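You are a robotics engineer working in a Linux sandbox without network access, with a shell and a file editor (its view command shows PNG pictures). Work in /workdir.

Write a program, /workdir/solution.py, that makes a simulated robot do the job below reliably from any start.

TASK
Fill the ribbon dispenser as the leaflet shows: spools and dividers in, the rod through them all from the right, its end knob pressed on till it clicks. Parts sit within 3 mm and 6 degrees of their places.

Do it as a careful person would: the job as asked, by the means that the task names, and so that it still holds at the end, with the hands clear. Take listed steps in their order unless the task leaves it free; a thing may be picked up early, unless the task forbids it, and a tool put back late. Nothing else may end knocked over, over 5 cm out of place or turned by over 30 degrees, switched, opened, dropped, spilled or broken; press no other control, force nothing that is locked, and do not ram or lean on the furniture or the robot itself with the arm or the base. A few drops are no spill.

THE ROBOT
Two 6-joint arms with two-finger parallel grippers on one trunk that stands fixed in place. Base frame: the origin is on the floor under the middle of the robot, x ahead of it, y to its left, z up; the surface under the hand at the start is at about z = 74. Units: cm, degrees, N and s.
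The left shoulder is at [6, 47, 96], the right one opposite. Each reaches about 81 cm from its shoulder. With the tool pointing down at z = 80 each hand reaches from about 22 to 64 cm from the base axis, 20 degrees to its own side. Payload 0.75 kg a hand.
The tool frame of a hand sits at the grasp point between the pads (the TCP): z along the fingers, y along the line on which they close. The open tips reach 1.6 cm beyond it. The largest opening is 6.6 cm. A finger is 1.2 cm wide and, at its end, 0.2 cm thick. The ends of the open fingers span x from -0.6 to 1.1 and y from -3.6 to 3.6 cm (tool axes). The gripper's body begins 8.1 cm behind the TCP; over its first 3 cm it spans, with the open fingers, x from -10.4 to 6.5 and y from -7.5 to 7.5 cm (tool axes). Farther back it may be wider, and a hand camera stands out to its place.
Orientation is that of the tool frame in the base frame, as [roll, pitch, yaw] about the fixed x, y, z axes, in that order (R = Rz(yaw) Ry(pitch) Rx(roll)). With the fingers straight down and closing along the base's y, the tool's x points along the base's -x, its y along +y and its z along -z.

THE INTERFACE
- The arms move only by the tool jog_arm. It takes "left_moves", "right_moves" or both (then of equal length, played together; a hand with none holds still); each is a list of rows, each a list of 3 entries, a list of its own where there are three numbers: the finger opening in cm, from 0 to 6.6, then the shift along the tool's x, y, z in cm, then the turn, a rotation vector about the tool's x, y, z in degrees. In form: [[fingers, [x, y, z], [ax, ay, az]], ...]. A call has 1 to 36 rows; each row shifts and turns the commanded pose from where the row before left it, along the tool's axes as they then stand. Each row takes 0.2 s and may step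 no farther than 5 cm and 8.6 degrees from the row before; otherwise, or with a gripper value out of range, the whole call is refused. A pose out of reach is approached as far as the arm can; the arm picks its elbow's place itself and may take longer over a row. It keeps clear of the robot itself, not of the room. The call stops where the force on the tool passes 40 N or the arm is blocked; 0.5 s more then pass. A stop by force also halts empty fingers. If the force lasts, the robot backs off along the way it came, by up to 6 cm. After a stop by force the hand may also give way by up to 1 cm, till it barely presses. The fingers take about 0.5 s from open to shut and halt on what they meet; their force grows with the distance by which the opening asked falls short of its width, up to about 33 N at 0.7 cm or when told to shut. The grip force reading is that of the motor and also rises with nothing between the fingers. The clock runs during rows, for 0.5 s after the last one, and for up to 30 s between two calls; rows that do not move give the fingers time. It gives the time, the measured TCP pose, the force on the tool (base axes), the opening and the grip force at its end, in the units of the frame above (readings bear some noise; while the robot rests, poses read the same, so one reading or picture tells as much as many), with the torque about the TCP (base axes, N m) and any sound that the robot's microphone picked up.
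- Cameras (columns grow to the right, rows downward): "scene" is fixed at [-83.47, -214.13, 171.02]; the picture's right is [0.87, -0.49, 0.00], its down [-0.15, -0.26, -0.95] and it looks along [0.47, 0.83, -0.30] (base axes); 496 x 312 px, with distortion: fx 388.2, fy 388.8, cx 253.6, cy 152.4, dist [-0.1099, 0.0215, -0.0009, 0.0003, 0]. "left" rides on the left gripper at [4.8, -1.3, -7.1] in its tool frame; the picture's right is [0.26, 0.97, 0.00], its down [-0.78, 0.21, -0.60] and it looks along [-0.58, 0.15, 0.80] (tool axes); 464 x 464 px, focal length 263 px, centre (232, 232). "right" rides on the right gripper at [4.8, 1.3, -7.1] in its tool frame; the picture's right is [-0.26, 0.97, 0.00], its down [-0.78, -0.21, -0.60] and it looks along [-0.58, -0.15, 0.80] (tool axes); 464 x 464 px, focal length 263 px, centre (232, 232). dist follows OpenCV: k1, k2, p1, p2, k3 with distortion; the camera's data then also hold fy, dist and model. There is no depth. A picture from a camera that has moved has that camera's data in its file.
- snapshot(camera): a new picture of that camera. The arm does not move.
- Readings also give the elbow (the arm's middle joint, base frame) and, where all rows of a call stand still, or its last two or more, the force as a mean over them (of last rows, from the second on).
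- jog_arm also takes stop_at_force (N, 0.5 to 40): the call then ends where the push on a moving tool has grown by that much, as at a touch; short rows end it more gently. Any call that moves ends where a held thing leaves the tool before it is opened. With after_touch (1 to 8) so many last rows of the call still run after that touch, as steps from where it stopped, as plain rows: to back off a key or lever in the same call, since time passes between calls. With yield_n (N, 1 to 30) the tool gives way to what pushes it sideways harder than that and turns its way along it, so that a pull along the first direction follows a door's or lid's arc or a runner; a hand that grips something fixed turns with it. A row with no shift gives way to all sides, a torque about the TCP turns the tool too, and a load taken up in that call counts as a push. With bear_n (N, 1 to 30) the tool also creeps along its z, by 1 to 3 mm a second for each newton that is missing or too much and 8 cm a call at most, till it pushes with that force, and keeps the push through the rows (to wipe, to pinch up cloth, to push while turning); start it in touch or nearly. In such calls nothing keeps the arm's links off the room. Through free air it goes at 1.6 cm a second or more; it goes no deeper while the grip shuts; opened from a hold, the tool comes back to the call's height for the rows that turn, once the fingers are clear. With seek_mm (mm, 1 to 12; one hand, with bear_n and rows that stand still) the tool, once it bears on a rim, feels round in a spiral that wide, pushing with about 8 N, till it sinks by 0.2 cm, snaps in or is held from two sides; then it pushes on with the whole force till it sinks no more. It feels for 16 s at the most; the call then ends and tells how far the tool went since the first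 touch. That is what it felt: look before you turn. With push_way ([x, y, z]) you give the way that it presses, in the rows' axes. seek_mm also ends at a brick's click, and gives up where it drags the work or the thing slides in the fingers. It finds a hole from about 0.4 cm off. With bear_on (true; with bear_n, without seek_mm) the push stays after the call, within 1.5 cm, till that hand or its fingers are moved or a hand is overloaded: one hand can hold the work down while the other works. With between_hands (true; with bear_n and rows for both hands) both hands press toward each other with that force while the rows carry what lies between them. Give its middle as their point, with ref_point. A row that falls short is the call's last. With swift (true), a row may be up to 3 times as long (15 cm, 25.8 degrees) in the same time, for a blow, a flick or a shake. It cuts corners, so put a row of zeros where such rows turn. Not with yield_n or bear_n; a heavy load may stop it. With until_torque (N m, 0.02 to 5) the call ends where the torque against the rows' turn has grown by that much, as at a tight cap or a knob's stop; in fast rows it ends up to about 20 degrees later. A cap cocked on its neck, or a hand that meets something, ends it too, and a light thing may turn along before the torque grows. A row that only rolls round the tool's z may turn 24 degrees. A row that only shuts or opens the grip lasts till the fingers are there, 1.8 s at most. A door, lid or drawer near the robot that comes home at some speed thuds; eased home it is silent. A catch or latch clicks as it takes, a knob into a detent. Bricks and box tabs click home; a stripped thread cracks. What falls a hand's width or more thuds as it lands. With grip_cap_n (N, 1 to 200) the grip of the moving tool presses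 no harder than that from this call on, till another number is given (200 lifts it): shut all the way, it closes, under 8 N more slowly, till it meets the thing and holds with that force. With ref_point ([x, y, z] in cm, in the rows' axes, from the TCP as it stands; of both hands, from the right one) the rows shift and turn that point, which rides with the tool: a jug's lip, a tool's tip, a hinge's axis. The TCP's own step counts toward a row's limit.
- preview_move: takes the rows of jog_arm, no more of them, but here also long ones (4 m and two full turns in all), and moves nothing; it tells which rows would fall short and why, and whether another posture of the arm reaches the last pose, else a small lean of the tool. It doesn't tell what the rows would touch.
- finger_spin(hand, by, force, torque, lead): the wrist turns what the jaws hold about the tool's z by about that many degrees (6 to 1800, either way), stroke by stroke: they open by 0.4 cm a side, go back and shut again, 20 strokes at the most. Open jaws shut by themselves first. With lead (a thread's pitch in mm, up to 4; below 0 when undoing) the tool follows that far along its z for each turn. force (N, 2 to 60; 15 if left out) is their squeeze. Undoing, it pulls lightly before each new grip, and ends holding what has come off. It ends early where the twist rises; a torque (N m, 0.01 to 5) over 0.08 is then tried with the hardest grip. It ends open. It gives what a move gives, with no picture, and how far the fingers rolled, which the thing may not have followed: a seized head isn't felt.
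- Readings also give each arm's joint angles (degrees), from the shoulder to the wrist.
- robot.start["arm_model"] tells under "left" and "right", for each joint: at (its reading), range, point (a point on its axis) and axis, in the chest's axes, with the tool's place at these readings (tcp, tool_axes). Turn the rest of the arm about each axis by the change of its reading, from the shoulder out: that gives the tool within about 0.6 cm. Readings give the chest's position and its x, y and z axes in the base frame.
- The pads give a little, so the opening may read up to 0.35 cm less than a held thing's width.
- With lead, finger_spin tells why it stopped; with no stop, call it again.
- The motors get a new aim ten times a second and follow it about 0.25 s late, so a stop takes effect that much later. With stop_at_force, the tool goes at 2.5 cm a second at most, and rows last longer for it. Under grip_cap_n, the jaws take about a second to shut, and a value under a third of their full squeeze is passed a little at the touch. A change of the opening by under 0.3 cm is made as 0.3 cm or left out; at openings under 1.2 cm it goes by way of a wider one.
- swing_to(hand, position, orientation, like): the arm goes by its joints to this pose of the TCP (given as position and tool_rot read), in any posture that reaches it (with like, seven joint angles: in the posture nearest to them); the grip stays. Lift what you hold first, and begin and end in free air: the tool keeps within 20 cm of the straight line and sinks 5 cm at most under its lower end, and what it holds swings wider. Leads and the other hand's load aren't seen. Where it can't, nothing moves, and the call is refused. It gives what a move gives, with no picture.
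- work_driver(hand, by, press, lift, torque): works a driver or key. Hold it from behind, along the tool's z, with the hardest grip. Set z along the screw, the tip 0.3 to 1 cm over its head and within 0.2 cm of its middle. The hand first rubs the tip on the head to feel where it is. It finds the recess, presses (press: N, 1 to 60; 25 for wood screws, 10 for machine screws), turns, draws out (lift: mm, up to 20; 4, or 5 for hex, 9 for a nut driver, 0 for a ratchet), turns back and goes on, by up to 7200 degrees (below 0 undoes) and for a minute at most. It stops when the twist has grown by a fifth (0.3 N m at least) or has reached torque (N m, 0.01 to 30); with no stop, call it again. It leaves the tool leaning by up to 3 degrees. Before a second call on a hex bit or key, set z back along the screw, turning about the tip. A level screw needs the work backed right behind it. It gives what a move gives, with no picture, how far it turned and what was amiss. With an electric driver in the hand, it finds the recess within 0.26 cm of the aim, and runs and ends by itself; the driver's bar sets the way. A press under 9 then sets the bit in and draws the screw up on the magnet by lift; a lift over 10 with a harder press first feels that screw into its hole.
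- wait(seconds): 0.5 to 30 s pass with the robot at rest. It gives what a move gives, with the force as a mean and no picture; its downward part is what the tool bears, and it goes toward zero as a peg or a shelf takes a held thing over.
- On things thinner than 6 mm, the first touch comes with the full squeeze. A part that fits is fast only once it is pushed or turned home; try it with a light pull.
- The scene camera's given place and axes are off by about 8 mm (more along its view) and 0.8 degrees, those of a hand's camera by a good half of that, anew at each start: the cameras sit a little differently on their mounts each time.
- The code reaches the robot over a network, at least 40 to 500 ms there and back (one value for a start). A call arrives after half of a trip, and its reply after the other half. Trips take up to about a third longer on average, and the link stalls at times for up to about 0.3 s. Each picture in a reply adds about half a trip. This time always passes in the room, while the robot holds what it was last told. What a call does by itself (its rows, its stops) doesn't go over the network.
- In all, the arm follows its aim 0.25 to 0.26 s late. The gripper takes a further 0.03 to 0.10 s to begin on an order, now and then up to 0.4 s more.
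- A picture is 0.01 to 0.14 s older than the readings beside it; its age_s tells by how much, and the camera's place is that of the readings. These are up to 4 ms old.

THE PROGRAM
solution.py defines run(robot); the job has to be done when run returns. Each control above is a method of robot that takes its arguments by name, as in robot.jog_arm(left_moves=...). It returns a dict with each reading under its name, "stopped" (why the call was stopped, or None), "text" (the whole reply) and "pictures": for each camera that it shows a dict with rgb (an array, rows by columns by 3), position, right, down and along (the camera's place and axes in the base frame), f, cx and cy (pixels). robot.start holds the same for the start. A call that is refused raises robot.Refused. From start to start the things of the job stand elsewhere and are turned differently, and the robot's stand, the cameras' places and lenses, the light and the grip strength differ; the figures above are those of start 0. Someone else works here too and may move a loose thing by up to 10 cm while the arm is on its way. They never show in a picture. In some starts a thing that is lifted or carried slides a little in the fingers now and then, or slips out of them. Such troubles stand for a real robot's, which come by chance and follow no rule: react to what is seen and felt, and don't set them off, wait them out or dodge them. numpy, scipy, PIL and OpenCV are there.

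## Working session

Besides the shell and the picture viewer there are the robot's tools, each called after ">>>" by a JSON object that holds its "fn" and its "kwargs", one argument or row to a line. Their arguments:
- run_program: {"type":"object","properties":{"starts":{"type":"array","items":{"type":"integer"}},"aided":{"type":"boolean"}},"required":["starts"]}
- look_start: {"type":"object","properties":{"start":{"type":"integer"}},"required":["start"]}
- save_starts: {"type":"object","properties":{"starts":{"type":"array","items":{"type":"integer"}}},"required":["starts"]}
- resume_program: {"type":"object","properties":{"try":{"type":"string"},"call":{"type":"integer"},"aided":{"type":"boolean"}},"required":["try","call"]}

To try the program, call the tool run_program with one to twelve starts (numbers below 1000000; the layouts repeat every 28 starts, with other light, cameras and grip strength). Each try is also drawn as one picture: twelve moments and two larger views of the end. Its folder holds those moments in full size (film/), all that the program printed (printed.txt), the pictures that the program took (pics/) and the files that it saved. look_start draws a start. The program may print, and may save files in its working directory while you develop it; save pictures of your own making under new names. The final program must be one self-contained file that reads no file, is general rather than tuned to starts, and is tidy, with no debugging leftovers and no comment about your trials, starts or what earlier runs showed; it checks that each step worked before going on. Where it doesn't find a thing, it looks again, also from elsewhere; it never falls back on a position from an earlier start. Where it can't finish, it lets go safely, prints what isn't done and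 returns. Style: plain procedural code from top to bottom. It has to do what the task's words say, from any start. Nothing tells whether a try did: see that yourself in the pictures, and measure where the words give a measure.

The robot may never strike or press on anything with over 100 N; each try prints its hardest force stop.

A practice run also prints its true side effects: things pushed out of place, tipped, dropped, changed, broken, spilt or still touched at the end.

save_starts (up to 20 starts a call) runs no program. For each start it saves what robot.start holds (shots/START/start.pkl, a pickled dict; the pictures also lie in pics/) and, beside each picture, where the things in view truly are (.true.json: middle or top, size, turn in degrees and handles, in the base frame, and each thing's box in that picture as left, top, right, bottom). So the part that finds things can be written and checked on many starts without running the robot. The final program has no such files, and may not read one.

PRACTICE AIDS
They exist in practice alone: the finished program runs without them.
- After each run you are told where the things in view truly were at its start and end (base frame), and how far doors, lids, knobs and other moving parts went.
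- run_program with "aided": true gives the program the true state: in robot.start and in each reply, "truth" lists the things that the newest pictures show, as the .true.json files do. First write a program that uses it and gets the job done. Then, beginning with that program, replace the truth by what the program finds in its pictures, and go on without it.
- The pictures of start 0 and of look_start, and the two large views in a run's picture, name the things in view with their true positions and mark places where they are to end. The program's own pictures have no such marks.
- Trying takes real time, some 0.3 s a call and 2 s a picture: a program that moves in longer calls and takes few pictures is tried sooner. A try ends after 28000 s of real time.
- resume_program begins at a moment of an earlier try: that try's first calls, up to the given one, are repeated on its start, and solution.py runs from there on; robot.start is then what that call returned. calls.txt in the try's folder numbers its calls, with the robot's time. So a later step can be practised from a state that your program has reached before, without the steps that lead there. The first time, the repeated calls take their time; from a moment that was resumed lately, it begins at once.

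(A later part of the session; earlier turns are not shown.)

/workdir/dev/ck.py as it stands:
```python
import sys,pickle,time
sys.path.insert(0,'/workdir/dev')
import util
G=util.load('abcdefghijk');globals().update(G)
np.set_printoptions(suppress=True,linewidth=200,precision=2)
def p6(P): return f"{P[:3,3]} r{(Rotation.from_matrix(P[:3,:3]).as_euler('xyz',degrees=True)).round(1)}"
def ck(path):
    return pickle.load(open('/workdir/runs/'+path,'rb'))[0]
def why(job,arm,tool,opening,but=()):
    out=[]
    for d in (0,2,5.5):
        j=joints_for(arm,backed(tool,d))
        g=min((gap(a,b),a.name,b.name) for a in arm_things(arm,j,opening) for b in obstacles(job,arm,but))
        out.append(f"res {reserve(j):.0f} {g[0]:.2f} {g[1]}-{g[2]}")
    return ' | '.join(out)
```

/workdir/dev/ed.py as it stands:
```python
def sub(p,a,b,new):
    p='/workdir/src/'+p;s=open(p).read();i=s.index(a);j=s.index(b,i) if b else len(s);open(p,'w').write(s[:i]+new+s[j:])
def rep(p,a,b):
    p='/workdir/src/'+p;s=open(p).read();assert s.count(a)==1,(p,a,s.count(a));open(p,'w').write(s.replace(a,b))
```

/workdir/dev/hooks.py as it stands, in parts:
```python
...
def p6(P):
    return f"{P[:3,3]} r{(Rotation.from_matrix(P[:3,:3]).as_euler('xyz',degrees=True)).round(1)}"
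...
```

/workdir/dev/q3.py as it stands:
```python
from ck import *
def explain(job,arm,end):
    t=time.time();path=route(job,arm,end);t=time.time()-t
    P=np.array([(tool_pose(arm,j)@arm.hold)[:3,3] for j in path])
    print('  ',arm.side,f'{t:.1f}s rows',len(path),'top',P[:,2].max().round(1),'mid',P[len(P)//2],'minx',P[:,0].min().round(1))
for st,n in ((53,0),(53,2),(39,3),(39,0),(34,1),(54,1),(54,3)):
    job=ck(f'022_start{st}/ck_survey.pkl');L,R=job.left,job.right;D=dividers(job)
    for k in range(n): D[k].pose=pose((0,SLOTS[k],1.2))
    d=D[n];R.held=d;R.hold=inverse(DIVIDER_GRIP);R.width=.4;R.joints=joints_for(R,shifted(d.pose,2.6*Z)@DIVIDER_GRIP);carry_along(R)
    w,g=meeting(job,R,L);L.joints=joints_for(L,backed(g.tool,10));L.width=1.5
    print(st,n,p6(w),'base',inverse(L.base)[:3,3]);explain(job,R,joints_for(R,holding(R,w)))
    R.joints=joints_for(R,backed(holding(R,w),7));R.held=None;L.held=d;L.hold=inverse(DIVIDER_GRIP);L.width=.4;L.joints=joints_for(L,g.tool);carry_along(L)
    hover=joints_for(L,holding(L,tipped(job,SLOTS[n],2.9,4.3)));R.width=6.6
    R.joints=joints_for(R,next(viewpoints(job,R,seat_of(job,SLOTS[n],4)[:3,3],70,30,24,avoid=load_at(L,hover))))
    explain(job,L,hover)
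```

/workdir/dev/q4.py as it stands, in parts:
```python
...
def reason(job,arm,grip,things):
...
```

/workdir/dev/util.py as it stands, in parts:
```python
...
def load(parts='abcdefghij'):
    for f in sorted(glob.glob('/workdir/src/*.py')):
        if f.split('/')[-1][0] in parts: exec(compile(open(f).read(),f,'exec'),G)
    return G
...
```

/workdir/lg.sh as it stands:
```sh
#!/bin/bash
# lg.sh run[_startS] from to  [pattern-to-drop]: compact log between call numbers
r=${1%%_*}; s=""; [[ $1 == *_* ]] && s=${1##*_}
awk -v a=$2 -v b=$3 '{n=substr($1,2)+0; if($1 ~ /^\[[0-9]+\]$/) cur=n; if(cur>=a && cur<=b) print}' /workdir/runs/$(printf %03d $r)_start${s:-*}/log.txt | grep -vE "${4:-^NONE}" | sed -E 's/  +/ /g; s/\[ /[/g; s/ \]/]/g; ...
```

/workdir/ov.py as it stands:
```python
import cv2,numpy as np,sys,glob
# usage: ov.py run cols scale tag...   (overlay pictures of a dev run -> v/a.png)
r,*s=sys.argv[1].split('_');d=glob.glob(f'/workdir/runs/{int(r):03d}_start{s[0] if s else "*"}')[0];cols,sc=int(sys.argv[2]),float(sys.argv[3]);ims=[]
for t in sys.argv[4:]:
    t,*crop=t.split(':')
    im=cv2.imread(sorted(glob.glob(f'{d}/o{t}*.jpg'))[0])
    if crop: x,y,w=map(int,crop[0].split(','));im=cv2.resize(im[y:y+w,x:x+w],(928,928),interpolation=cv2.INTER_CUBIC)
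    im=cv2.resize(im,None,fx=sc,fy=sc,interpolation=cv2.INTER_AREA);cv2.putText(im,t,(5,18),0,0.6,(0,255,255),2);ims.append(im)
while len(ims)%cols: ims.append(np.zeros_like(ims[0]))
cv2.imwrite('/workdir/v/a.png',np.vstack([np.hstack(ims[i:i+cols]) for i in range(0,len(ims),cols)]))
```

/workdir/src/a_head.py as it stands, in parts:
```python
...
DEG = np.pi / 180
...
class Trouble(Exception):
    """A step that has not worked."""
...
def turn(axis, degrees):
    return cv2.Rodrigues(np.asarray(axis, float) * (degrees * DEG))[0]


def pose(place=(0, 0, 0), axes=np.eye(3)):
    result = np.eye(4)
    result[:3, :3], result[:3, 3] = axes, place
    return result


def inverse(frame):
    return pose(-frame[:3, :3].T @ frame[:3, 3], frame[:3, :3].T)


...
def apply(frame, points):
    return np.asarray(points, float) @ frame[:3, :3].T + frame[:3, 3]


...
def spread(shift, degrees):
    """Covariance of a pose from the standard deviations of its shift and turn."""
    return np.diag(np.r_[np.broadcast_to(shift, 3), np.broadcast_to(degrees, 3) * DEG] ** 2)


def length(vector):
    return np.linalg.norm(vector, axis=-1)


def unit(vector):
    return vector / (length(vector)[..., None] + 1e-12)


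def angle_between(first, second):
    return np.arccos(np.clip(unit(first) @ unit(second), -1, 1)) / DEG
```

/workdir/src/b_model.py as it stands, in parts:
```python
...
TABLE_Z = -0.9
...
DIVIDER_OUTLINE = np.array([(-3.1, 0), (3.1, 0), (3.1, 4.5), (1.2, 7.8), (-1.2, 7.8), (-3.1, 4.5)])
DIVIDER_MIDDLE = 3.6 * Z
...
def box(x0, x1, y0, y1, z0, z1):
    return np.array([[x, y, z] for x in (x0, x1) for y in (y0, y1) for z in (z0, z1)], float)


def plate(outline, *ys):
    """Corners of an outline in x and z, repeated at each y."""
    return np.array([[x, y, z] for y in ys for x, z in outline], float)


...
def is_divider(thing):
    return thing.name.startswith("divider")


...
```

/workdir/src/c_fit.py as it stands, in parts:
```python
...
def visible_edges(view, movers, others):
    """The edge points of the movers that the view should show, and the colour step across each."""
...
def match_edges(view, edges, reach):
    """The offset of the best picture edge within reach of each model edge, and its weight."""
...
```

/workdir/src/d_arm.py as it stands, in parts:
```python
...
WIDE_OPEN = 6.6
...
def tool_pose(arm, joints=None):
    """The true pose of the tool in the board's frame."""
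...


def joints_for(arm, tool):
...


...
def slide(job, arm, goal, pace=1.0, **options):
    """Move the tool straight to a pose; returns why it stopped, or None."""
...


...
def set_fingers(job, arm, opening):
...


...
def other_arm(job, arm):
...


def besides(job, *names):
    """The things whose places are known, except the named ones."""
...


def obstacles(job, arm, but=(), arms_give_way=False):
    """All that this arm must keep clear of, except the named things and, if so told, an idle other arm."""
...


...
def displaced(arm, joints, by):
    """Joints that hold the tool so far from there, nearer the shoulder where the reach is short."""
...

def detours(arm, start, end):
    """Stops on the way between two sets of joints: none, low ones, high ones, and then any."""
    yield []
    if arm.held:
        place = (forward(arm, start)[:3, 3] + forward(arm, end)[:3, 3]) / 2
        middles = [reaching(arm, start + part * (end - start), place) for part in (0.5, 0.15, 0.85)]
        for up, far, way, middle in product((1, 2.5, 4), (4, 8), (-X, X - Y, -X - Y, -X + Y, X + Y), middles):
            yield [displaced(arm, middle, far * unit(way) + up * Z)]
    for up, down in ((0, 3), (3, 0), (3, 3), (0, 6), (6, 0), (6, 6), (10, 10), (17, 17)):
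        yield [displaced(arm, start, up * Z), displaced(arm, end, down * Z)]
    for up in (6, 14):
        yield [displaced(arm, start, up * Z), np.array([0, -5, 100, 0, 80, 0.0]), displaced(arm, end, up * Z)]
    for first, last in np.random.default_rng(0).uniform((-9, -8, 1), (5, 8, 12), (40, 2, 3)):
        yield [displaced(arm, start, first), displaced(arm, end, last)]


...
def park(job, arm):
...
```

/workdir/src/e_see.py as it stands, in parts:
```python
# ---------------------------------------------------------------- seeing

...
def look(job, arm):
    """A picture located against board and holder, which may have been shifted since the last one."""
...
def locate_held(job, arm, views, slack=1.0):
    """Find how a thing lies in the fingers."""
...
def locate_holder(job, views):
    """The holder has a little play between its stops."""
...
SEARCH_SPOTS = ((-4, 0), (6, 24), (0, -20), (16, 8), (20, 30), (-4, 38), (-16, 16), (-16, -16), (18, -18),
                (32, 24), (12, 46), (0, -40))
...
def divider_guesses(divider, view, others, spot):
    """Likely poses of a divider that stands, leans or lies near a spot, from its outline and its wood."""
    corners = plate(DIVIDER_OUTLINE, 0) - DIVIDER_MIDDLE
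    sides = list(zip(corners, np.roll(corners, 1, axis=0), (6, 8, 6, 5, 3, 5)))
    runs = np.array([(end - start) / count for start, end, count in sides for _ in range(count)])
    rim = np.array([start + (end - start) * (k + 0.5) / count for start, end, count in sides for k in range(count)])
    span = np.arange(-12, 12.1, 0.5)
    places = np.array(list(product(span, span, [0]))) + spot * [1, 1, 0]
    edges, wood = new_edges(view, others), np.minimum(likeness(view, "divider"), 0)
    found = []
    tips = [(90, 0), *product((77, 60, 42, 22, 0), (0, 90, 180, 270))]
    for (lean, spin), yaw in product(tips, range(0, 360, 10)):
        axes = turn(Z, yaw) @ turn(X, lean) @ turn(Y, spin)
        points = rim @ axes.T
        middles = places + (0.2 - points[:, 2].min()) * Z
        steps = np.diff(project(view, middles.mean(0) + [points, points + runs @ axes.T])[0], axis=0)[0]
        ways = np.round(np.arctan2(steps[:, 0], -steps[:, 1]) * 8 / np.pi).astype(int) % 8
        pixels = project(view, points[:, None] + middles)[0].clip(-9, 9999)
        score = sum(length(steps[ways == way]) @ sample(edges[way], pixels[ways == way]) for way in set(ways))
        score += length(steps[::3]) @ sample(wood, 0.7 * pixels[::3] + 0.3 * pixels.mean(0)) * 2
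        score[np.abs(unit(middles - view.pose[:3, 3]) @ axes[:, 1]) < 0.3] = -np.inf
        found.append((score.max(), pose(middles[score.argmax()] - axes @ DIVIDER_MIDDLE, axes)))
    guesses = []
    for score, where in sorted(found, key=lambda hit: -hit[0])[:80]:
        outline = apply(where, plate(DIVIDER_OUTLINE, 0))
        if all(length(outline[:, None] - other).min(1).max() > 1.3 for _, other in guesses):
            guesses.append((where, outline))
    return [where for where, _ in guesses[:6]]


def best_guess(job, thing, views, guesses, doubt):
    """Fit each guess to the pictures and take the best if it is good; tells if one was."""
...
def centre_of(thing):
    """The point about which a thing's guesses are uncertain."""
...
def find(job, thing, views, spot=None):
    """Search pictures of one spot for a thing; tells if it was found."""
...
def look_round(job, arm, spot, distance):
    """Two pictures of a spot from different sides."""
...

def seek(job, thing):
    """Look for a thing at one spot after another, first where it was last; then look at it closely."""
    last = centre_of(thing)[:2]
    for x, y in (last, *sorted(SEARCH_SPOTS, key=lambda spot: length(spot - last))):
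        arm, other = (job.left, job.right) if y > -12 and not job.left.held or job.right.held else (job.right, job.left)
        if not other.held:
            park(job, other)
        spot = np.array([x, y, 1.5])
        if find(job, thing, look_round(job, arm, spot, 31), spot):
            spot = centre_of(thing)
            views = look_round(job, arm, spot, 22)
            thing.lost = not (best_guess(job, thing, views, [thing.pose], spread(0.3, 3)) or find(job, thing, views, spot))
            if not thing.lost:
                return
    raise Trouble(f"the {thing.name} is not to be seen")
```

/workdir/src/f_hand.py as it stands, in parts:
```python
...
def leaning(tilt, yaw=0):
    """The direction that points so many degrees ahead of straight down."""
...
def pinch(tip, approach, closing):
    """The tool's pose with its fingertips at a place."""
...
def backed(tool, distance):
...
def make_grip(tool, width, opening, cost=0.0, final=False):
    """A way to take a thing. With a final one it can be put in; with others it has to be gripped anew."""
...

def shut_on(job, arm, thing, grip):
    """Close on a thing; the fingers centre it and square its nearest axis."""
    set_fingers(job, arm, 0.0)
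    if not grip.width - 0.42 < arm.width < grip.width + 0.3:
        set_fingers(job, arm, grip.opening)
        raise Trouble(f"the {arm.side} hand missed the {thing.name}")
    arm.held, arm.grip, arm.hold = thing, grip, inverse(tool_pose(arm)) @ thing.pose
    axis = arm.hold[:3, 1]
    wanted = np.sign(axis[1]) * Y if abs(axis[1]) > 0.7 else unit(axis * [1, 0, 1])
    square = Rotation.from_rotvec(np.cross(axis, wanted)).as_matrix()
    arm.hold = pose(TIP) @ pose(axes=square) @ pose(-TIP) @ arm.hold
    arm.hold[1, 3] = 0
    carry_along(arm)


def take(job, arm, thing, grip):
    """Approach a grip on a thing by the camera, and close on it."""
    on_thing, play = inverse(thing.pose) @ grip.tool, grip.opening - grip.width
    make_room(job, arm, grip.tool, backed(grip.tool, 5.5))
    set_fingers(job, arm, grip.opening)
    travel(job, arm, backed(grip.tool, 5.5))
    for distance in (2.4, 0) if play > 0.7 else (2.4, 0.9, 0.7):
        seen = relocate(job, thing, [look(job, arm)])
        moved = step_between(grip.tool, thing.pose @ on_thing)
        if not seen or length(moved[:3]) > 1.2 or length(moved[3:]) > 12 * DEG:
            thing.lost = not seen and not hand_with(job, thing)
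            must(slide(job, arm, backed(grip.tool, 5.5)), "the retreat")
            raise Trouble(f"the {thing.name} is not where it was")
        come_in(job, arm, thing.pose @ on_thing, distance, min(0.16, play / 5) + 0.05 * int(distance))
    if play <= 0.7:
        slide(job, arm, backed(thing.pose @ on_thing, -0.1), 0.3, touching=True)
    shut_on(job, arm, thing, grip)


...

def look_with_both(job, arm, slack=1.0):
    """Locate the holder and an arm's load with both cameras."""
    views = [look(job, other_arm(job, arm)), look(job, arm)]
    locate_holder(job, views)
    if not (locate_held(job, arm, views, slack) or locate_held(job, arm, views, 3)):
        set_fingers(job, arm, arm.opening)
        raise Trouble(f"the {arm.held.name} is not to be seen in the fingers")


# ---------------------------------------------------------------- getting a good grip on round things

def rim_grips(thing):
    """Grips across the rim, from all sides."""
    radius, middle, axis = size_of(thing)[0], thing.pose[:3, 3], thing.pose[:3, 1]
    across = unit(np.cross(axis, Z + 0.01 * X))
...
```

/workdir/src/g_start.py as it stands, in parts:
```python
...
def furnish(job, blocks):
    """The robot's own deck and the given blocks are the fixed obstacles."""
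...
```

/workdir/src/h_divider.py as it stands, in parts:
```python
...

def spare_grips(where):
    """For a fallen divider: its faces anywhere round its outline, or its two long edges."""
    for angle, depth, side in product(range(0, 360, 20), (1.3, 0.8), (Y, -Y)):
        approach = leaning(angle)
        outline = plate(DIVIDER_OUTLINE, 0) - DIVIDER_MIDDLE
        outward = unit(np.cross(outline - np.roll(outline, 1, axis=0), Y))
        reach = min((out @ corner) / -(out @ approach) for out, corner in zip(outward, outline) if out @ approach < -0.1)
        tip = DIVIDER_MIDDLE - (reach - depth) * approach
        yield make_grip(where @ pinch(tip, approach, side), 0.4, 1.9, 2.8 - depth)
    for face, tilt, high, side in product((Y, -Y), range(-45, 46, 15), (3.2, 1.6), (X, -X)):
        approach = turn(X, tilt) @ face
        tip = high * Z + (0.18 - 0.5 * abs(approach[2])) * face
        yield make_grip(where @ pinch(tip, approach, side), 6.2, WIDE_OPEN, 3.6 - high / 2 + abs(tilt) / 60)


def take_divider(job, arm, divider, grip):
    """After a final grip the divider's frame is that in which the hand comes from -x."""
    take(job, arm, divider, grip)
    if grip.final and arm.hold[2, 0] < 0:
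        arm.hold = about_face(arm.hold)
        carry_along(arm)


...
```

```bash
cd /workdir/dev; cat > q8.py <<'E'
from ck import *
import glob
from multiprocessing import Pool
def one(p):
    job,name,views,spot,tr=pickle.load(open(p,'rb'))
    furnish(job,[box(-24, 58, -70, 57, -9, TABLE_Z), box(58, 70, -70, 57, 0, 70), box(-24, 58, 57, 70, 0, 70)])
    th=job.things[name];t=time.time();F=[]
    f0=G['fit_thing']
    def ft(*a):
        f=f0(*a);F.append(f);return f
    G['fit_thing']=ft
    r=find(job,th,views,spot);G['fit_thing']=f0
    return p,F
with Pool(2) as P: pickle.dump(P.map(one,sorted(glob.glob(sys.argv[1]))),open('/tmp/fits.pkl','wb'))
E
OMP_NUM_THREADS=1 python3 q8.py '/workdir/runs/022_start*/find*.pkl'; cat > q9.py <<'E'
from ck import *
for p,F in pickle.load(open('/tmp/fits.pkl','rb')):
    job,name,views,spot,tr=pickle.load(open(p,'rb'))
    furnish(job,[box(-24, 58, -70, 57, -9, TABLE_Z), box(58, 70, -70, 57, 0, 70), box(-24, 58, 57, 70, 0, 70)])
    others=besides(job,name);th=job.things[name]
    K=[visible_edges(v,others,[]) for v in views]
    out=[]
    for f in sorted(F,key=lambda f:-f.merit)[:3]:
        th.pose=f.pose;S=N=0;per=[]
        for v,k in zip(views,K):
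            e=visible_edges(v,[th],others+[job.deck])
            if len(e.points)<4: per.append(0);continue
            off,sc=match_edges(v,e,2);good=np.minimum(2*sc,1)*np.exp(-.5*(off/.7)**2)*e.weight
            d=e.pixels[:,None]-k.pixels
            old=((length(d)<6)&(np.abs((d*k.across).sum(-1))<2)&(np.abs(e.across@k.across.T)>.9)).any(1)
            S+=good[~old].sum();N+=e.weight[~old].sum();per.append(int(good[~old].sum()))
        ok=any(length(apply(f.pose,3.9*Z)-t[0])<0.8 for t in tr)
        out.append(f"{'T' if ok else 'f'} sh {f.share:.2f} sup {f.support:.0f} new {S/max(N,1):.2f} {per}")
    print(p[23:-4],' | '.join(out))
E
python3 q9.py
```

```text
34/find051 T sh 0.57 sup 64 new 0.58 [36, 20] | T sh 0.57 sup 64 new 0.58 [36, 20] | T sh 0.56 sup 62 new 0.56 [32, 21]
34/find135 T sh 0.81 sup 197 new 0.81 [81, 96] | T sh 0.82 sup 192 new 0.82 [79, 96] | f sh 0.37 sup 90 new 0.31 [23, 34]
34/find186 T sh 0.68 sup 88 new 0.69 [55, 30] | T sh 0.65 sup 82 new 0.65 [53, 26] | T sh 0.55 sup 70 new 0.52 [49, 18]
34/find190 f sh 0.36 sup 23 new 0.35 [10, 10] | f sh 0.31 sup 22 new 0.30 [10, 10] | f sh 0.28 sup 21 new 0.26 [7, 10]
34/find208 T sh 0.69 sup 103 new 0.69 [33, 65] | T sh 0.64 sup 98 new 0.63 [31, 63] | T sh 0.61 sup 68 new 0.64 [29, 44]
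39/find051 T sh 0.70 sup 128 new 0.69 [61, 36] | T sh 0.70 sup 126 new 0.68 [62, 37] | T sh 0.69 sup 120 new 0.67 [61, 36]
39/find135 T sh 0.83 sup 195 new 0.82 [74, 100] | T sh 0.82 sup 195 new 0.82 [72, 99] | T sh 0.83 sup 195 new 0.83 [74, 100]
39/find199 T sh 0.79 sup 126 new 0.79 [55, 65] | T sh 0.79 sup 113 new 0.78 [55, 47] | T sh 0.79 sup 107 new 0.78 [51, 45]
39/find313 f sh 0.28 sup 26 new 0.11 [5, 2] | f sh 0.24 sup 30 new 0.09 [3, 3] | f sh 0.21 sup 32 new 0.14 [12, 5]
39/find317 f sh 0.54 sup 60 new 0.64 [18, 25] | f sh 0.57 sup 55 new 0.49 [7, 12] | f sh 0.49 sup 59 new 0.34 [9, 10]
53/find038 T sh 0.48 sup 68 new 0.45 [28, 27] | T sh 0.45 sup 62 new 0.42 [26, 25] | T sh 0.38 sup 57 new 0.35 [23, 19]
53/find060 f sh 0.41 sup 29 new 0.42 [7, 15] | f sh 0.35 sup 28 new 0.32 [12, 6] | f sh 0.32 sup 27 new 0.28 [7, 13]
53/find073 f sh 0.36 sup 64 new 0.28 [5, 29] | f sh 0.31 sup 66 new 0.08 [3, 6] | f sh 0.38 sup 52 new 0.39 [18, 27]
53/find085 f sh 0.33 sup 65 new 0.12 [9, 4] | f sh 0.36 sup 54 new 0.17 [7, 9] | f sh 0.44 sup 31 new 0.35 [3, 15]
53/find090 f sh 0.33 sup 44 new 0.23 [18, 8] | f sh 0.33 sup 45 new 0.23 [14, 13] | f sh 0.32 sup 38 new 0.25 [15, 10]
53/find094 f sh 0.62 sup 88 new 0.08 [0, 3] | f sh 0.46 sup 51 new 0.07 [3, 1] | f sh 0.36 sup 48 new 0.11 [6, 3]
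53/find111 f sh 0.35 sup 57 new 0.37 [33, 23] | f sh 0.31 sup 56 new 0.32 [40, 16] | f sh 0.53 sup 29 new 0.49 [1, 20]
53/find150 T sh 0.78 sup 175 new 0.77 [77, 93] | T sh 0.78 sup 173 new 0.76 [76, 93] | T sh 0.77 sup 173 new 0.77 [76, 94]
53/find154 T sh 0.69 sup 46 new 0.67 [26, 16] | f sh 0.50 sup 50 new 0.49 [3, 45] | T sh 0.56 sup 37 new 0.52 [21, 12]
54/find053 T sh 0.64 sup 96 new 0.65 [54, 40] | T sh 0.65 sup 94 new 0.64 [52, 41] | T sh 0.62 sup 81 new 0.60 [55, 22]
54/find057 T sh 0.51 sup 86 new 0.50 [30, 53] | T sh 0.48 sup 79 new 0.48 [28, 49] | T sh 0.45 sup 84 new 0.44 [27, 50]
54/find075 T sh 0.71 sup 114 new 0.69 [29, 82] | T sh 0.60 sup 80 new 0.59 [34, 43] | T sh 0.60 sup 80 new 0.59 [34, 43]
54/find160 f sh 0.24 sup 28 new 0.21 [16, 8] | f sh 0.22 sup 26 new 0.18 [16, 3] | T sh 0.25 sup 24 new 0.24 [15, 8]
54/find164 T sh 0.60 sup 120 new 0.60 [51, 69] | T sh 0.59 sup 120 new 0.59 [50, 67] | T sh 0.59 sup 118 new 0.59 [51, 67]
54/find168 f sh 0.22 sup 39 new 0.20 [10, 21] | f sh 0.23 sup 27 new 0.25 [5, 17] | f sh 0.28 sup 23 new 0.27 [3, 17]
54/find202 T sh 0.59 sup 140 new 0.57 [63, 58] | T sh 0.59 sup 140 new 0.57 [65, 60] | f sh 0.45 sup 63 new 0.42 [31, 27]
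```

```bash
cd /workdir/dev; cat > q10.py <<'E'
from q4 import *
d=pickle.load(open('/workdir/shots/0/start.pkl','rb'));print(d['arm_model']['left']['range'])
for p,F in pickle.load(open('/tmp/fits.pkl','rb')):
    if not p.endswith(('53/find150.pkl','53/find038.pkl','54/find164.pkl')): continue
    job,name,views,spot,tr=pickle.load(open(p,'rb'))
    furnish(job,[box(-24, 58, -70, 57, -9, TABLE_Z), box(58, 70, -70, 57, 0, 70), box(-24, 58, 57, 70, 0, 70)])
    d=job.things[name];d.pose=max(F,key=lambda f:f.merit).pose;d.lost=False
    print(p,p6(d.pose))
    for arm in job.arms.values():
        things=obstacles(job,arm,[d.name],arms_give_way=True)
        for g in spare_grips(d.pose):
            if g.width==6.2 and g.tool[2,2]<-.3 and g.cost<2.8: 
                print('    ',arm.side,g.tool[:3,2],g.tool[:3,0],reason(job,arm,g,things),joints_for(arm,g.tool).round())
E
python3 q10.py
```

```text
[[-175.0, 175.0], [-104.0, 70.0], [0.0, 0.0], [2.0, 178.0], [-175.0, 175.0], [-105.0, 126.0], [-175.0, 175.0]]
/workdir/runs/022_start53/find038.pkl [ -5.75 -11.53   1.08] r[89.9 18.3  2.7]
     left [-0.19 -0.72 -0.67] [-0.25  0.69 -0.67] hand-holder -1.0 [ 48.  42. 100.  84.  35. -93.]
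     left [-0.19 -0.72 -0.67] [ 0.25 -0.69  0.67] hand-holder -1.0 [ 48.  42. 101.  85.  35.  85.]
     left [-0.25 -0.51 -0.82] [-0.2   0.86 -0.48] hand-holder -0.5 [ 50.  43.  88.  51.  40. -60.]
     left [-0.25 -0.51 -0.82] [ 0.2  -0.86  0.48] hand-holder -0.6 [ 50.  43.  90.  52.  40. 118.]
     left [-0.29 -0.27 -0.92] [-0.13  0.96 -0.25] hand-rod -0.1 [ 53.  48.  73.  30.  56. -39.]
     left [-0.29 -0.27 -0.92] [ 0.13 -0.96  0.25] hand-rod -0.1 [ 53.  48.  75.  30.  55. 140.]
     left [-0.31 -0.02 -0.95] [-0.05  1.   -0.  ] hand-rod -0.2 [ 56.  58.  52.  18.  77. -29.]
     left [-0.31 -0.02 -0.95] [ 0.05 -1.    0.  ] hand-rod -0.2 [ 56.  57.  55.  18.  76. 151.]
     left [-0.31  0.24 -0.92] [0.04 0.97 0.24] J3lo [ 59.  79.  12.  12. 108. -22.]
     left [-0.31  0.24 -0.92] [-0.04 -0.97 -0.24] J3lo [ 58.  79.  12.  12. 109. 157.]
     left [-0.29  0.49 -0.82] [0.12 0.87 0.47] J3lo [ 61.  81.  12.   5. 120. -23.]
     left [-0.29  0.49 -0.82] [-0.12 -0.87 -0.47] J3lo [ 61.  80.  12.   5. 120. 156.]
     left [-0.25  0.69 -0.67] [0.19 0.72 0.67] J2hi [ 64.  83.  12.  -3. 130. -26.]
     left [-0.25  0.69 -0.67] [-0.19 -0.72 -0.67] J2hi [ 63.  83.  12.  -3. 130. 153.]
     right [-0.19 -0.72 -0.67] [-0.25  0.69 -0.67] J5hi [ -65.   83.   11.   13.  133. -140.]
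     right [-0.19 -0.72 -0.67] [ 0.25 -0.69  0.67] J5hi [-65.  83.  11.  12. 133.  40.]
     right [-0.25 -0.51 -0.82] [-0.2   0.86 -0.48] J3lo [ -62.   81.   11.    3.  123. -143.]
     right [-0.25 -0.51 -0.82] [ 0.2  -0.86  0.48] J3lo [-62.  81.  11.   3. 123.  36.]
     right [-0.29 -0.27 -0.92] [-0.13  0.96 -0.25] J3lo [ -59.   79.   11.   -5.  113. -145.]
     right [-0.29 -0.27 -0.92] [ 0.13 -0.96  0.25] J3lo [-59.  79.  11.  -5. 113.  35.]
     right [-0.31 -0.02 -0.95] [-0.05  1.   -0.  ] hand-rod -0.2 [ -56.   57.   54.  -13.   81. -139.]
     right [-0.31 -0.02 -0.95] [ 0.05 -1.    0.  ] hand-rod -0.2 [-56.  59.  52. -13.  82.  41.]
     right [-0.31  0.24 -0.92] [0.04 0.97 0.24] hand-rod -0.1 [ -52.   49.   73.  -25.   62. -128.]
     right [-0.31  0.24 -0.92] [-0.04 -0.97 -0.24] hand-rod -0.1 [-53.  49.  72. -25.  63.  51.]
     right [-0.29  0.49 -0.82] [0.12 0.87 0.47] hand-rod -0.1 [ -49.   44.   87.  -45.   48. -108.]
     right [-0.29  0.49 -0.82] [-0.12 -0.87 -0.47] hand-rod -0.1 [-49.  44.  86. -45.  49.  70.]
     right [-0.25  0.69 -0.67] [0.19 0.72 0.67] hand-rod -0.1 [-46.  43.  98. -73.  44. -80.]
     right [-0.25  0.69 -0.67] [-0.19 -0.72 -0.67] hand-rod -0.1 [-46.  43.  97. -72.  44.  98.]
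/workdir/runs/022_start53/find150.pkl [-11.9    1.72   0.47] r[ 95.9 -14.1 -24.8]
     left [-0.09 -0.65 -0.75] [ 0.47  0.64 -0.61] J6lo [  47.   26.  137.  111.   30. -170.]
     left [-0.09 -0.65 -0.75] [-0.47 -0.64  0.61] hand-room -1.3 [ 46.  27. 137. 111.  30.   9.]
     left [ 0.03 -0.46 -0.89] [ 0.47  0.79 -0.4 ] J5lo [  56.   22.  134.   91.   10. -141.]
     left [ 0.03 -0.46 -0.89] [-0.47 -0.79  0.4 ] J5lo [ 55.  22. 134.  94.  11.  35.]
     left [ 0.15 -0.25 -0.96] [ 0.45  0.88 -0.15] J5lo [ 65.  22. 127.  -6.  11. -37.]
     left [ 0.15 -0.25 -0.96] [-0.45 -0.88  0.15] J5lo [ 64.  22. 128.  -5.  11. 142.]
     left [ 0.26 -0.01 -0.96] [0.4  0.91 0.1 ] hand-room -3.0 [ 71.  26. 118. -25.  30. -13.]
     left [ 0.26 -0.01 -0.96] [-0.4  -0.91 -0.1 ] J6hi [ 71.  26. 120. -25.  30. 166.]
     left [ 0.36  0.23 -0.91] [0.31 0.88 0.35] hand-room -3.8 [ 76.  33. 108. -28.  49.  -8.]
     left [ 0.36  0.23 -0.91] [-0.31 -0.88 -0.35] J6hi [ 76.  32. 109. -28.  49. 172.]
     left [ 0.43  0.45 -0.79] [0.21 0.8  0.57] hand-room -5.4 [ 79.  42.  96. -29.  68.  -6.]
     left [ 0.43  0.45 -0.79] [-0.21 -0.8  -0.57] J6hi [ 79.  41.  97. -30.  67. 174.]
     left [ 0.47  0.64 -0.61] [0.09 0.65 0.75] hand-room -6.3 [ 81.  53.  82. -31.  85.  -5.]
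     left [ 0.47  0.64 -0.61] [-0.09 -0.65 -0.75] J6hi [ 81.  51.  84. -31.  85. 175.]
     right [-0.09 -0.65 -0.75] [ 0.47  0.64 -0.61] J2hi [-76.  82.  11.   7. 128. 167.]
     right [-0.09 -0.65 -0.75] [-0.47 -0.64  0.61] J2hi [-75.  82.  11.   7. 128. -13.]
     right [ 0.03 -0.46 -0.89] [ 0.47  0.79 -0.4 ] J3lo [-77.  80.  11.  10. 116. 168.]
     right [ 0.03 -0.46 -0.89] [-0.47 -0.79  0.4 ] J3lo [-77.  80.  11.  10. 115. -12.]
     right [ 0.15 -0.25 -0.96] [ 0.45  0.88 -0.15] J3lo [-78.  79.  11.  13. 102. 168.]
     right [ 0.15 -0.25 -0.96] [-0.45 -0.88  0.15] J3lo [-78.  79.  11.  13. 102. -12.]
     right [ 0.26 -0.01 -0.96] [0.4  0.91 0.1 ] J3lo [-79.  79.  11.  17.  88. 167.]
     right [ 0.26 -0.01 -0.96] [-0.4  -0.91 -0.1 ] J3lo [-79.  79.  11.  17.  88. -13.]
     right [ 0.36  0.23 -0.91] [0.31 0.88 0.35] hand-room -3.8 [-80.  57.  58.  26.  50. 155.]
     right [ 0.36  0.23 -0.91] [-0.31 -0.88 -0.35] hand-room -3.5 [-80.  58.  55.  25.  52. -24.]
     right [ 0.43  0.45 -0.79] [0.21 0.8  0.57] hand-room -5.4 [-81.  51.  77.  50.  28. 130.]
     right [ 0.43  0.45 -0.79] [-0.21 -0.8  -0.57] hand-room -5.0 [-81.  51.  76.  48.  29. -47.]
     right [ 0.47  0.64 -0.61] [0.09 0.65 0.75] hand-room -6.3 [-81.  50.  89. 112.  23.  69.]
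     right [ 0.47  0.64 -0.61] [-0.09 -0.65 -0.75] hand-room -6.0 [ -81.   50.   88.  109.   22. -108.]
/workdir/runs/022_start54/find164.pkl [-13.37  -0.16   0.52] r[ 97.6  -9.2 -44.4]
     left [-0.33 -0.52 -0.78] [ 0.62  0.5  -0.6 ] hand-room -0.5 [  57.   38.  105.   63.   40. -136.]
     left [-0.33 -0.52 -0.78] [-0.62 -0.5   0.6 ] hand-divider 1 -0.6 [ 56.  38. 105.  64.  40.  43.]
     left [-0.16 -0.37 -0.91] [ 0.69  0.62 -0.38] hand-room -1.7 [  64.   35.  103.   36.   32. -106.]
     left [-0.16 -0.37 -0.91] [-0.69 -0.62  0.38] hand-room -1.5 [ 63.  35. 103.  37.  32.  73.]
     left [ 0.02 -0.2  -0.98] [ 0.71  0.69 -0.13] hand-room -3.0 [ 71.  36.  98.   4.  36. -71.]
     left [ 0.02 -0.2  -0.98] [-0.71 -0.69  0.13] hand-room -2.7 [ 70.  36.  98.   4.  36. 107.]
     left [ 0.21 -0.02 -0.98] [0.68 0.72 0.13] hand-room -4.2 [ 77.  40.  90. -16.  48. -50.]
     left [ 0.21 -0.02 -0.98] [-0.68 -0.72 -0.13] hand-room -3.9 [ 76.  39.  91. -16.  48. 129.]
     left [ 0.37  0.17 -0.91] [0.6  0.7  0.38] hand-room -5.2 [ 82.  47.  79. -27.  65. -40.]
     left [ 0.37  0.17 -0.91] [-0.6  -0.7  -0.38] hand-room -4.9 [ 81.  46.  81. -27.  64. 139.]
     left [ 0.52  0.35 -0.78] [0.48 0.63 0.6 ] hand-room -6.9 [ 86.  56.  66. -34.  82. -37.]
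     left [ 0.52  0.35 -0.78] [-0.48 -0.63 -0.6 ] hand-room -5.9 [ 85.  55.  68. -34.  81. 143.]
     left [ 0.62  0.5  -0.6 ] [0.33 0.52 0.78] J2hi [ 88.  68.  49. -41. 100. -38.]
     left [ 0.62  0.5  -0.6 ] [-0.33 -0.52 -0.78] J2hi [ 88.  66.  51. -41.  99. 142.]
     right [-0.33 -0.52 -0.78] [ 0.62  0.5  -0.6 ] J3lo [-69.  82.  11. -11. 124. 152.]
     right [-0.33 -0.52 -0.78] [-0.62 -0.5   0.6 ] J2hi [-69.  82.  11. -11. 124. -28.]
     right [-0.16 -0.37 -0.91] [ 0.69  0.62 -0.38] J3lo [-71.  67.  37.  -4. 100. 154.]
     right [-0.16 -0.37 -0.91] [-0.69 -0.62  0.38] J3lo [-71.  70.  31.  -4. 102. -26.]
     right [ 0.02 -0.2  -0.98] [ 0.71  0.69 -0.13] hand-room -3.0 [-74.  52.  64.   2.  75. 151.]
     right [ 0.02 -0.2  -0.98] [-0.71 -0.69  0.13] hand-room -2.7 [-74.  54.  61.   2.  76. -29.]
     right [ 0.21 -0.02 -0.98] [0.68 0.72 0.13] hand-room -4.2 [-77.  44.  82.  12.  53. 142.]
     right [ 0.21 -0.02 -0.98] [-0.68 -0.72 -0.13] hand-room -3.9 [-77.  44.  80.  12.  54. -38.]
     right [ 0.37  0.17 -0.91] [0.6  0.7  0.38] hand-room -5.2 [-81.  39.  96.  33.  36. 121.]
     right [ 0.37  0.17 -0.91] [-0.6  -0.7  -0.38] hand-room -4.9 [-80.  39.  94.  32.  37. -57.]
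     right [ 0.52  0.35 -0.78] [0.48 0.63 0.6 ] hand-room -6.9 [-84.  37. 106.  72.  30.  81.]
     right [ 0.52  0.35 -0.78] [-0.48 -0.63 -0.6 ] hand-room -6.0 [-84.  37. 105.  70.  30. -96.]
     right [ 0.62  0.5  -0.6 ] [0.33 0.52 0.78] hand-room -10.3 [-87.  40. 113. 107.  39.  44.]
     right [ 0.62  0.5  -0.6 ] [-0.33 -0.52 -0.78] hand-room -7.0 [ -87.   40.  112.  106.   39. -134.]
```

```bash
cd /workdir; W=170 ./lg.sh 22_53 150 172 'locate holder|^\[[0-9]+\] look' | head -40; python3 ov.py 22_53 4 0.45 154l 160l 167r 168l
```

```text
[150] best_guess divider 4 12 True [-11.9 1.72 0.47] r[95.9 -14.1 -24.8]
[150] find divider 4 True [-11.9 1.72 0.47] r[95.9 -14.1 -24.8]
[150] truth [([-4.7, -16.0, 0.2], -88.0, 90), ([-4.1, -22.5, 0.4], -89.0, 93), ([-13.4, -1.9, 0.1], -180.0, 96)]
[151] left 14 rows w6.57 gf0.0 F[0.8, 4.6, -0.2] 
[151] move left miss [-0.15 0.26 -0.23] 0.9 tip [-19.56 -1.82 13.63]
[153] left 13 rows w6.57 gf0.0 F[0.0, -4.3, -0.6] 
[153] move left miss [0.18 0.09 0.08] 0.4 tip [-20.32 6.49 14.69]
[154] best_guess divider 4 1 False 
[154] best_guess divider 4 12 True [-10.97 -14.36 0.44] r[8.2 -6.3 -115.7]
[154] find divider 4 True [-10.97 -14.36 0.44] r[8.2 -6.3 -115.7]
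[154] truth [([-4.7, -16.0, 0.2], -88.0, 90), ([-4.1, -22.5, 0.4], -89.0, 93), ([-10.8, -15.4, 3.0], -19.0, 120), ([-13.4, -1.9, 0.1], -180.0, 96)]
[154] best_grips divider 4 1 left cost 1.17 w 0.4 o 1.9 final True [-10.68 -11.58 6.8] r[165.5 55.5 53.2]
[155] left 2 rows w1.89 gf0.1 F[0.8, -1.9, -1.2] 
[156] left 28 rows w1.89 gf0.1 F[1.3, -1.8, 2.5] 
[156] move left miss [0.67 -0.27 0.24] 1.5 tip [-8.81 -8.62 8.91]
[157] locate divider 4 True share 0.56 sup 83 step [0.8 -0.29 -0.01] [2.94 6.73 5.68] -> [-10.57 -14.44 0.39] r[0.8 -6.2 -109.2]
[158] left 10 rows w1.89 gf0.1 F[-1.3, 2.5, 2.1] 
[158] move left miss [0.3 -0.09 0.22] 0.7 tip [-9.22 -11.21 7.22]
[159] left 2 rows w1.89 gf0.1 F[-0.2, 0.2, 1.2] 
[159] move left miss [0.12 -0.02 -0.04] 0.3 tip [-9.4 -11.15 6.96]
[160] locate divider 4 True share 0.48 sup 85 step [-0.09 -0.06 -0.01] [0.29 -0.02 0.09] -> [-10.64 -14.42 0.39] r[0.9 -6.1 -109.2]
[161] left 8 rows w1.89 gf0.1 F[-1.7, 3.4, 2.1] 
[161] move left miss [0.16 0.01 -0.11] 0.4 tip [-10.07 -13. 5.56]
[162] left 2 rows w0.34 gf25.0 F[-2.4, 3.7, 3.4] 
[163] left 6 rows w0.34 gf24.7 F[2.2, -2.7, -4.7] 
[163] move left miss [-0.09 0.18 -0.36] 1.1 tip [-9.78 -11.63 7.78] load [-10.22 -13. 2.63] r[0.3 -5.7 -108.9]
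[164] right 23 rows w6.6 gf0.1 F[-0.3, 0.1, 1.1] 
[164] move right miss [-0.03 0.05 -0.11] 0.3 tip [-2.58 -18.62 13.96]
[165] left 34 rows w0.34 gf25.0 F[-0.3, 2.3, -1.1] 
[166] left 15 rows w0.34 gf24.8 F[-0.2, -1.4, 1.8] 
[166] move left miss [-0.02 0.13 -0.05] 0.5 tip [-0.37 -4.68 10.03] load [-0.17 -4.65 4.68] r[0.3 7.8 0.4]
[168] locate divider 4 False share 0.33 sup 73 step [0.46 0.01 0.75] [-3.94 -5.89 1.48] -> [-0.12 -4.61 4.69] r[0.3 7.8 0.4]
[168] locate divider 4 False share 0.33 sup 63 step [0.95 -0.38 0.38] [-3.08 -13.88 1.86] -> [-0.12 -4.61 4.69] r[0.3 7.8 0.4]
[169] left 2 rows w0.34 gf25.0 F[-0.8, -1.3, 2.1] 
[169] === checkpoint t169 call 169 real 344 cpu 150 sim 495.7
[169] Trouble: the divider 4 is not to be seen in the fingers 
[170] left 5 rows w0.34 gf25.9 F[0.3, -1.0, -2.6] 
[170] move left miss [-0.05 0.12 -0.23] 0.9 tip [-0.4 -4.68 9.85] load [-0.25 -4.61 4.5] r[0.8 8.3 -0.3]
[172] locate divider 4 False share 0.41 sup 92 step [0.26 -0.08 0.91] [-0.04 5.5 2.44] -> [-0.22 -4.64 4.57] r[0.7 8.2 -0.3]
[172] locate divider 4 False share 0.36 sup 47 step [0.19 0.24 7.95] [-1.21 -23.32 -0.04] -> [-0.22 -4.64 4.57] r[0.7 8.2 -0.3]
```

View /workdir/v/a.png

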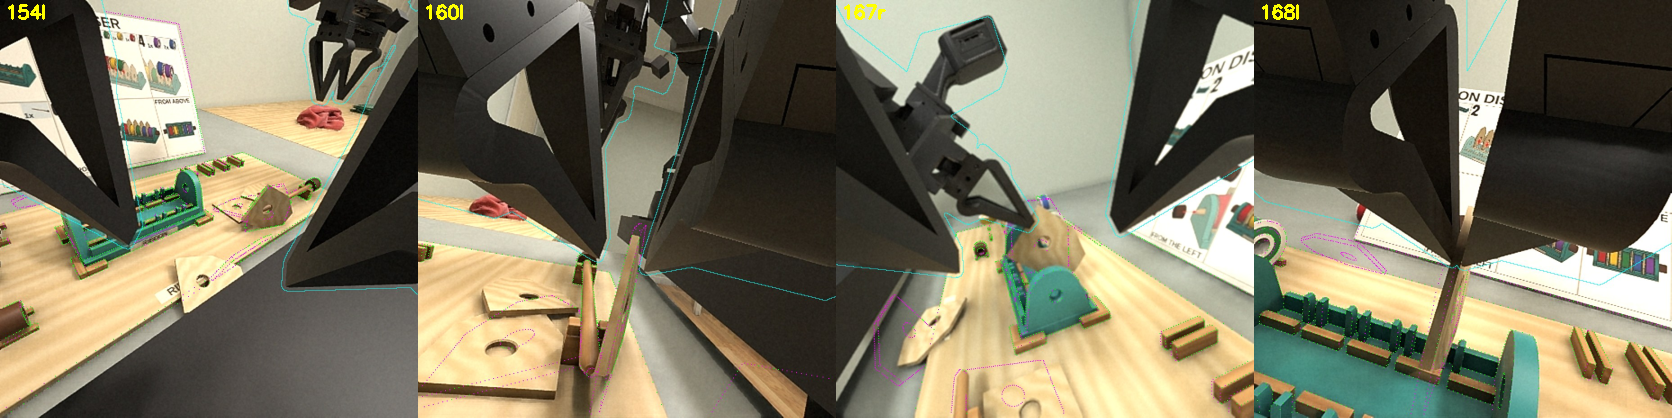

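```bash
cd /workdir/dev; cat > /tmp/e1.py <<'E'
import sys; sys.path.insert(0,'/workdir/dev')
from ed import *
sub('d_arm.py','''    if arm.held:
        place =''','''    for up, down in''','''    if arm.held:
        for up, back in product((1, 2.5, 4), (8.5, 12, 15)):
            yield from ([displaced(arm, joints, up * Z - back * X)] for joints in (end, start))
''')
rep('e_see.py','product((77, 60, 42, 22, 0), (0, 90, 180, 270))','product((77, 60, 42, 22, 0), (0, 90, 120, 180, 240, 270))')
sub('e_see.py','def seek(',None,'''def seek(job, thing):
    """Look for a thing at one spot after another, first where it was last, till a close look bears it out."""
    last = centre_of(thing)[:2]
    for x, y in (last, *sorted(SEARCH_SPOTS, key=lambda spot: length(spot - last))):
        use_left = y > -12 and not job.left.held or job.right.held
        arm, other = (job.left, job.right) if use_left else (job.right, job.left)
        if not other.held:
            park(job, other)
        spot = np.array([x, y, 1.5])
        views = look_round(job, arm, spot, 31)
        for _ in range(2):
            if not find(job, thing, views, spot):
                break
            spot = centre_of(thing)
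            views = look_round(job, arm, spot, 23)
            if best_guess(job, thing, views, [thing.pose], spread(0.3, 3)):
                return
            thing.lost = True
    raise Trouble(f"the {thing.name} is not to be seen")
''')
sub('h_divider.py','def spare_grips','def take_divider','''def spare_grips(where):
    """For a fallen divider: its faces anywhere round its outline, its two long edges, or an edge and its hole."""
    outline = plate(DIVIDER_OUTLINE, 0) - DIVIDER_MIDDLE
    normals = unit(np.cross(outline - np.roll(outline, 1, axis=0), Y))
    for angle, depth, side in product(range(0, 360, 20), (1.3, 0.8), (Y, -Y)):
        approach = leaning(angle)
        reach = 1 / (-(normals @ approach) / (normals * outline).sum(1)).max()
        tip = DIVIDER_MIDDLE - (reach - depth) * approach
        yield make_grip(where @ pinch(tip, approach, side), 0.4, 1.9, 2.8 - depth)
    spans = [(3.2 * Z, X, 6.2, 2.0), (1.6 * Z, X, 6.2, 2.8), (1.06 * Z, Z, 2.12, 3.4),
             (2.7 * Z + 1.84 * X, X, 2.52, 3.2), (2.7 * Z - 1.84 * X, X, 2.52, 3.2)]
    for (middle, closing, width, cost), face, tilt, side in product(spans, (Y, -Y), range(-45, 46, 15), (1, -1)):
        approach = turn(closing, tilt) @ face
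        tip = middle + (0.18 - 0.5 * abs(np.sin(tilt * DEG))) * face
        opening = min(width + 0.7, WIDE_OPEN)
        yield make_grip(where @ pinch(tip, approach, side * closing), width, opening, cost + abs(tilt) / 60)


''')
rep('f_hand.py','def shut_on(job, arm, thing, grip):','def shut_on(job, arm, thing, grip, aside=0.0):')
rep('f_hand.py','"""Close on a thing; the fingers centre it and square its nearest axis."""','"""Close on a thing; the fingers square its nearest axis and bring its origin to so far aside."""')
rep('f_hand.py','arm.hold[1, 3] = 0\n','arm.hold[1, 3] = aside\n')
rep('f_hand.py','''    if play <= 0.7:
        slide(job, arm, backed(thing.pose @ on_thing, -0.1), 0.3, touching=True)
    shut_on(job, arm, thing, grip)''','''    if narrow:
        slide(job, arm, backed(thing.pose @ on_thing, -0.1), 0.3, touching=True)
    shut_on(job, arm, thing, grip, inverse(on_thing)[1, 3] if is_divider(thing) else 0.0)''')
rep('f_hand.py','''grip.opening - grip.width
''','''grip.opening - grip.width
    narrow = play < 0.75
''')
rep('f_hand.py','(2.4, 0) if play > 0.7 else (2.4, 0.9, 0.7)','(2.4, 0.9, 0.7) if narrow else (2.4, 0)')
sub('f_hand.py','def look_with_both','# ------------','''def look_with_both(job, arm, slack=1.0):
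    """Locate the holder and an arm's load with both cameras."""
    views, thing = [look(job, other_arm(job, arm)), look(job, arm)], arm.held
    locate_holder(job, views)
    if locate_held(job, arm, views, slack) or locate_held(job, arm, views, 3):
        return
    set_fingers(job, arm, arm.opening)
    spun = [thing.pose @ pose(DIVIDER_MIDDLE, turn(Y, spin)) @ pose(-DIVIDER_MIDDLE) for spin in range(0, 360, 30)]
    if is_divider(thing) and best_guess(job, thing, views, spun, spread((1, 0.1, 1), (1.5, 10, 1.5))):
        arm.hold, arm.grip.final = inverse(tool_pose(arm)) @ thing.pose, False
    raise Trouble(f"the {thing.name} does not lie in the fingers as it should")


''')
sub('a_head.py','\n\ndef angle_between',None,'')
E
python3 /tmp/e1.py; python3 q3.py; OMP_NUM_THREADS=1 python3 q7.py '/workdir/runs/022_start5*/find[01][1356][0148].pkl'
```

```text
53 0 [-8.5 -2.   2.3] r[ 0.  0. 90.] base [36.64 14.61 74.73]
   right 0.5s rows 33 top 6.6 mid [ -8.28 -11.41   4.83] minx -9.5
start53/find038 divider 1 True 15s sh 0.48 sup 68 mid [ -5.57 -15.43   1.09] tilt 90 truth [([-5.6, -15.4, 1.4], 2.0, 90)] grip left 2.12 4.6
start53/find060 divider 2 False 14s sh 0.58 sup 26 mid [ -4.89 -14.97   0.84] tilt 99 truth [([-4.7, -16.0, 0.2], -88.0, 90), ([-4.1, -22.5, 0.4], -89.0, 93)]
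start53/find111 divider 3 False 15s sh 0.36 sup 62 mid [-10.24 -12.72   3.25] tilt 120 truth [([-4.7, -16.0, 0.2], -88.0, 90), ([-4.1, -22.5, 0.4], -89.0, 93), ([-10.8, -15.4, 3.0], -19.0, 120)]
start53/find150 divider 4 True 16s sh 0.78 sup 175 mid [-13.44  -1.84   0.08] tilt 96 truth [([-4.7, -16.0, 0.2], -88.0, 90), ([-4.1, -22.5, 0.4], -89.0, 93), ([-13.4, -1.9, 0.1], -180.0, 96)] grip left 2.12 5.3
start53/find154 divider 4 True 16s sh 0.50 sup 50 mid [-11.28 -13.74   4.28] tilt 10 truth [([-4.7, -16.0, 0.2], -88.0, 90), ([-4.1, -22.5, 0.4], -89.0, 93), ([-10.8, -15.4, 3.0], -19.0, 120), ([-13.4, -1.9, 0.1], -180.0, 96)] grip left 0.4 1.2
start54/find160 divider 3 False 16s sh 0.24 sup 28 mid [-10.14  -2.07   0.35] tilt 91 truth [([-12.9, -2.1, 0.2], -180.0, 101), ([-16.0, -3.0, 0.0], -180.0, 98)]
start54/find164 divider 3 True 16s sh 0.60 sup 120 mid [-16.02  -2.98   0.01] tilt 98 truth [([-12.9, -2.1, 0.2], -180.0, 101), ([-16.0, -3.0, 0.0], -180.0, 98)] grip right 2.12 5.6
start54/find168 divider 3 False 16s sh 0.22 sup 39 mid [-14.18  -3.61   3.56] tilt 94 truth [([-12.9, -2.1, 0.2], -180.0, 101), ([-16.0, -3.0, 0.0], -180.0, 98)]Traceback (most recent call last):
  File "/workdir/dev/q3.py", line 14, in <module>
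    R.joints=joints_for(R,next(viewpoints(job,R,seat_of(job,SLOTS[n],4)[:3,3],70,30,24,avoid=load_at(L,hover))))
                          ~~~~^^^^^^^^^^^^^^^^^^^^^^^^^^^^^^^^^^^^^^^^^^^^^^^^^^^^^^^^^^^^^^^^^^^^^^^^^^^^^^^^^
  File "/workdir/src/e_see.py", line 173, in viewpoints
    hidden = cast([job.deck], eye, unit(target - [(4, 0, 2)] - eye))[1][0] >= 0
                   ^^^^^^^^
AttributeError: 'types.SimpleNamespace' object has no attribute 'deck'
```

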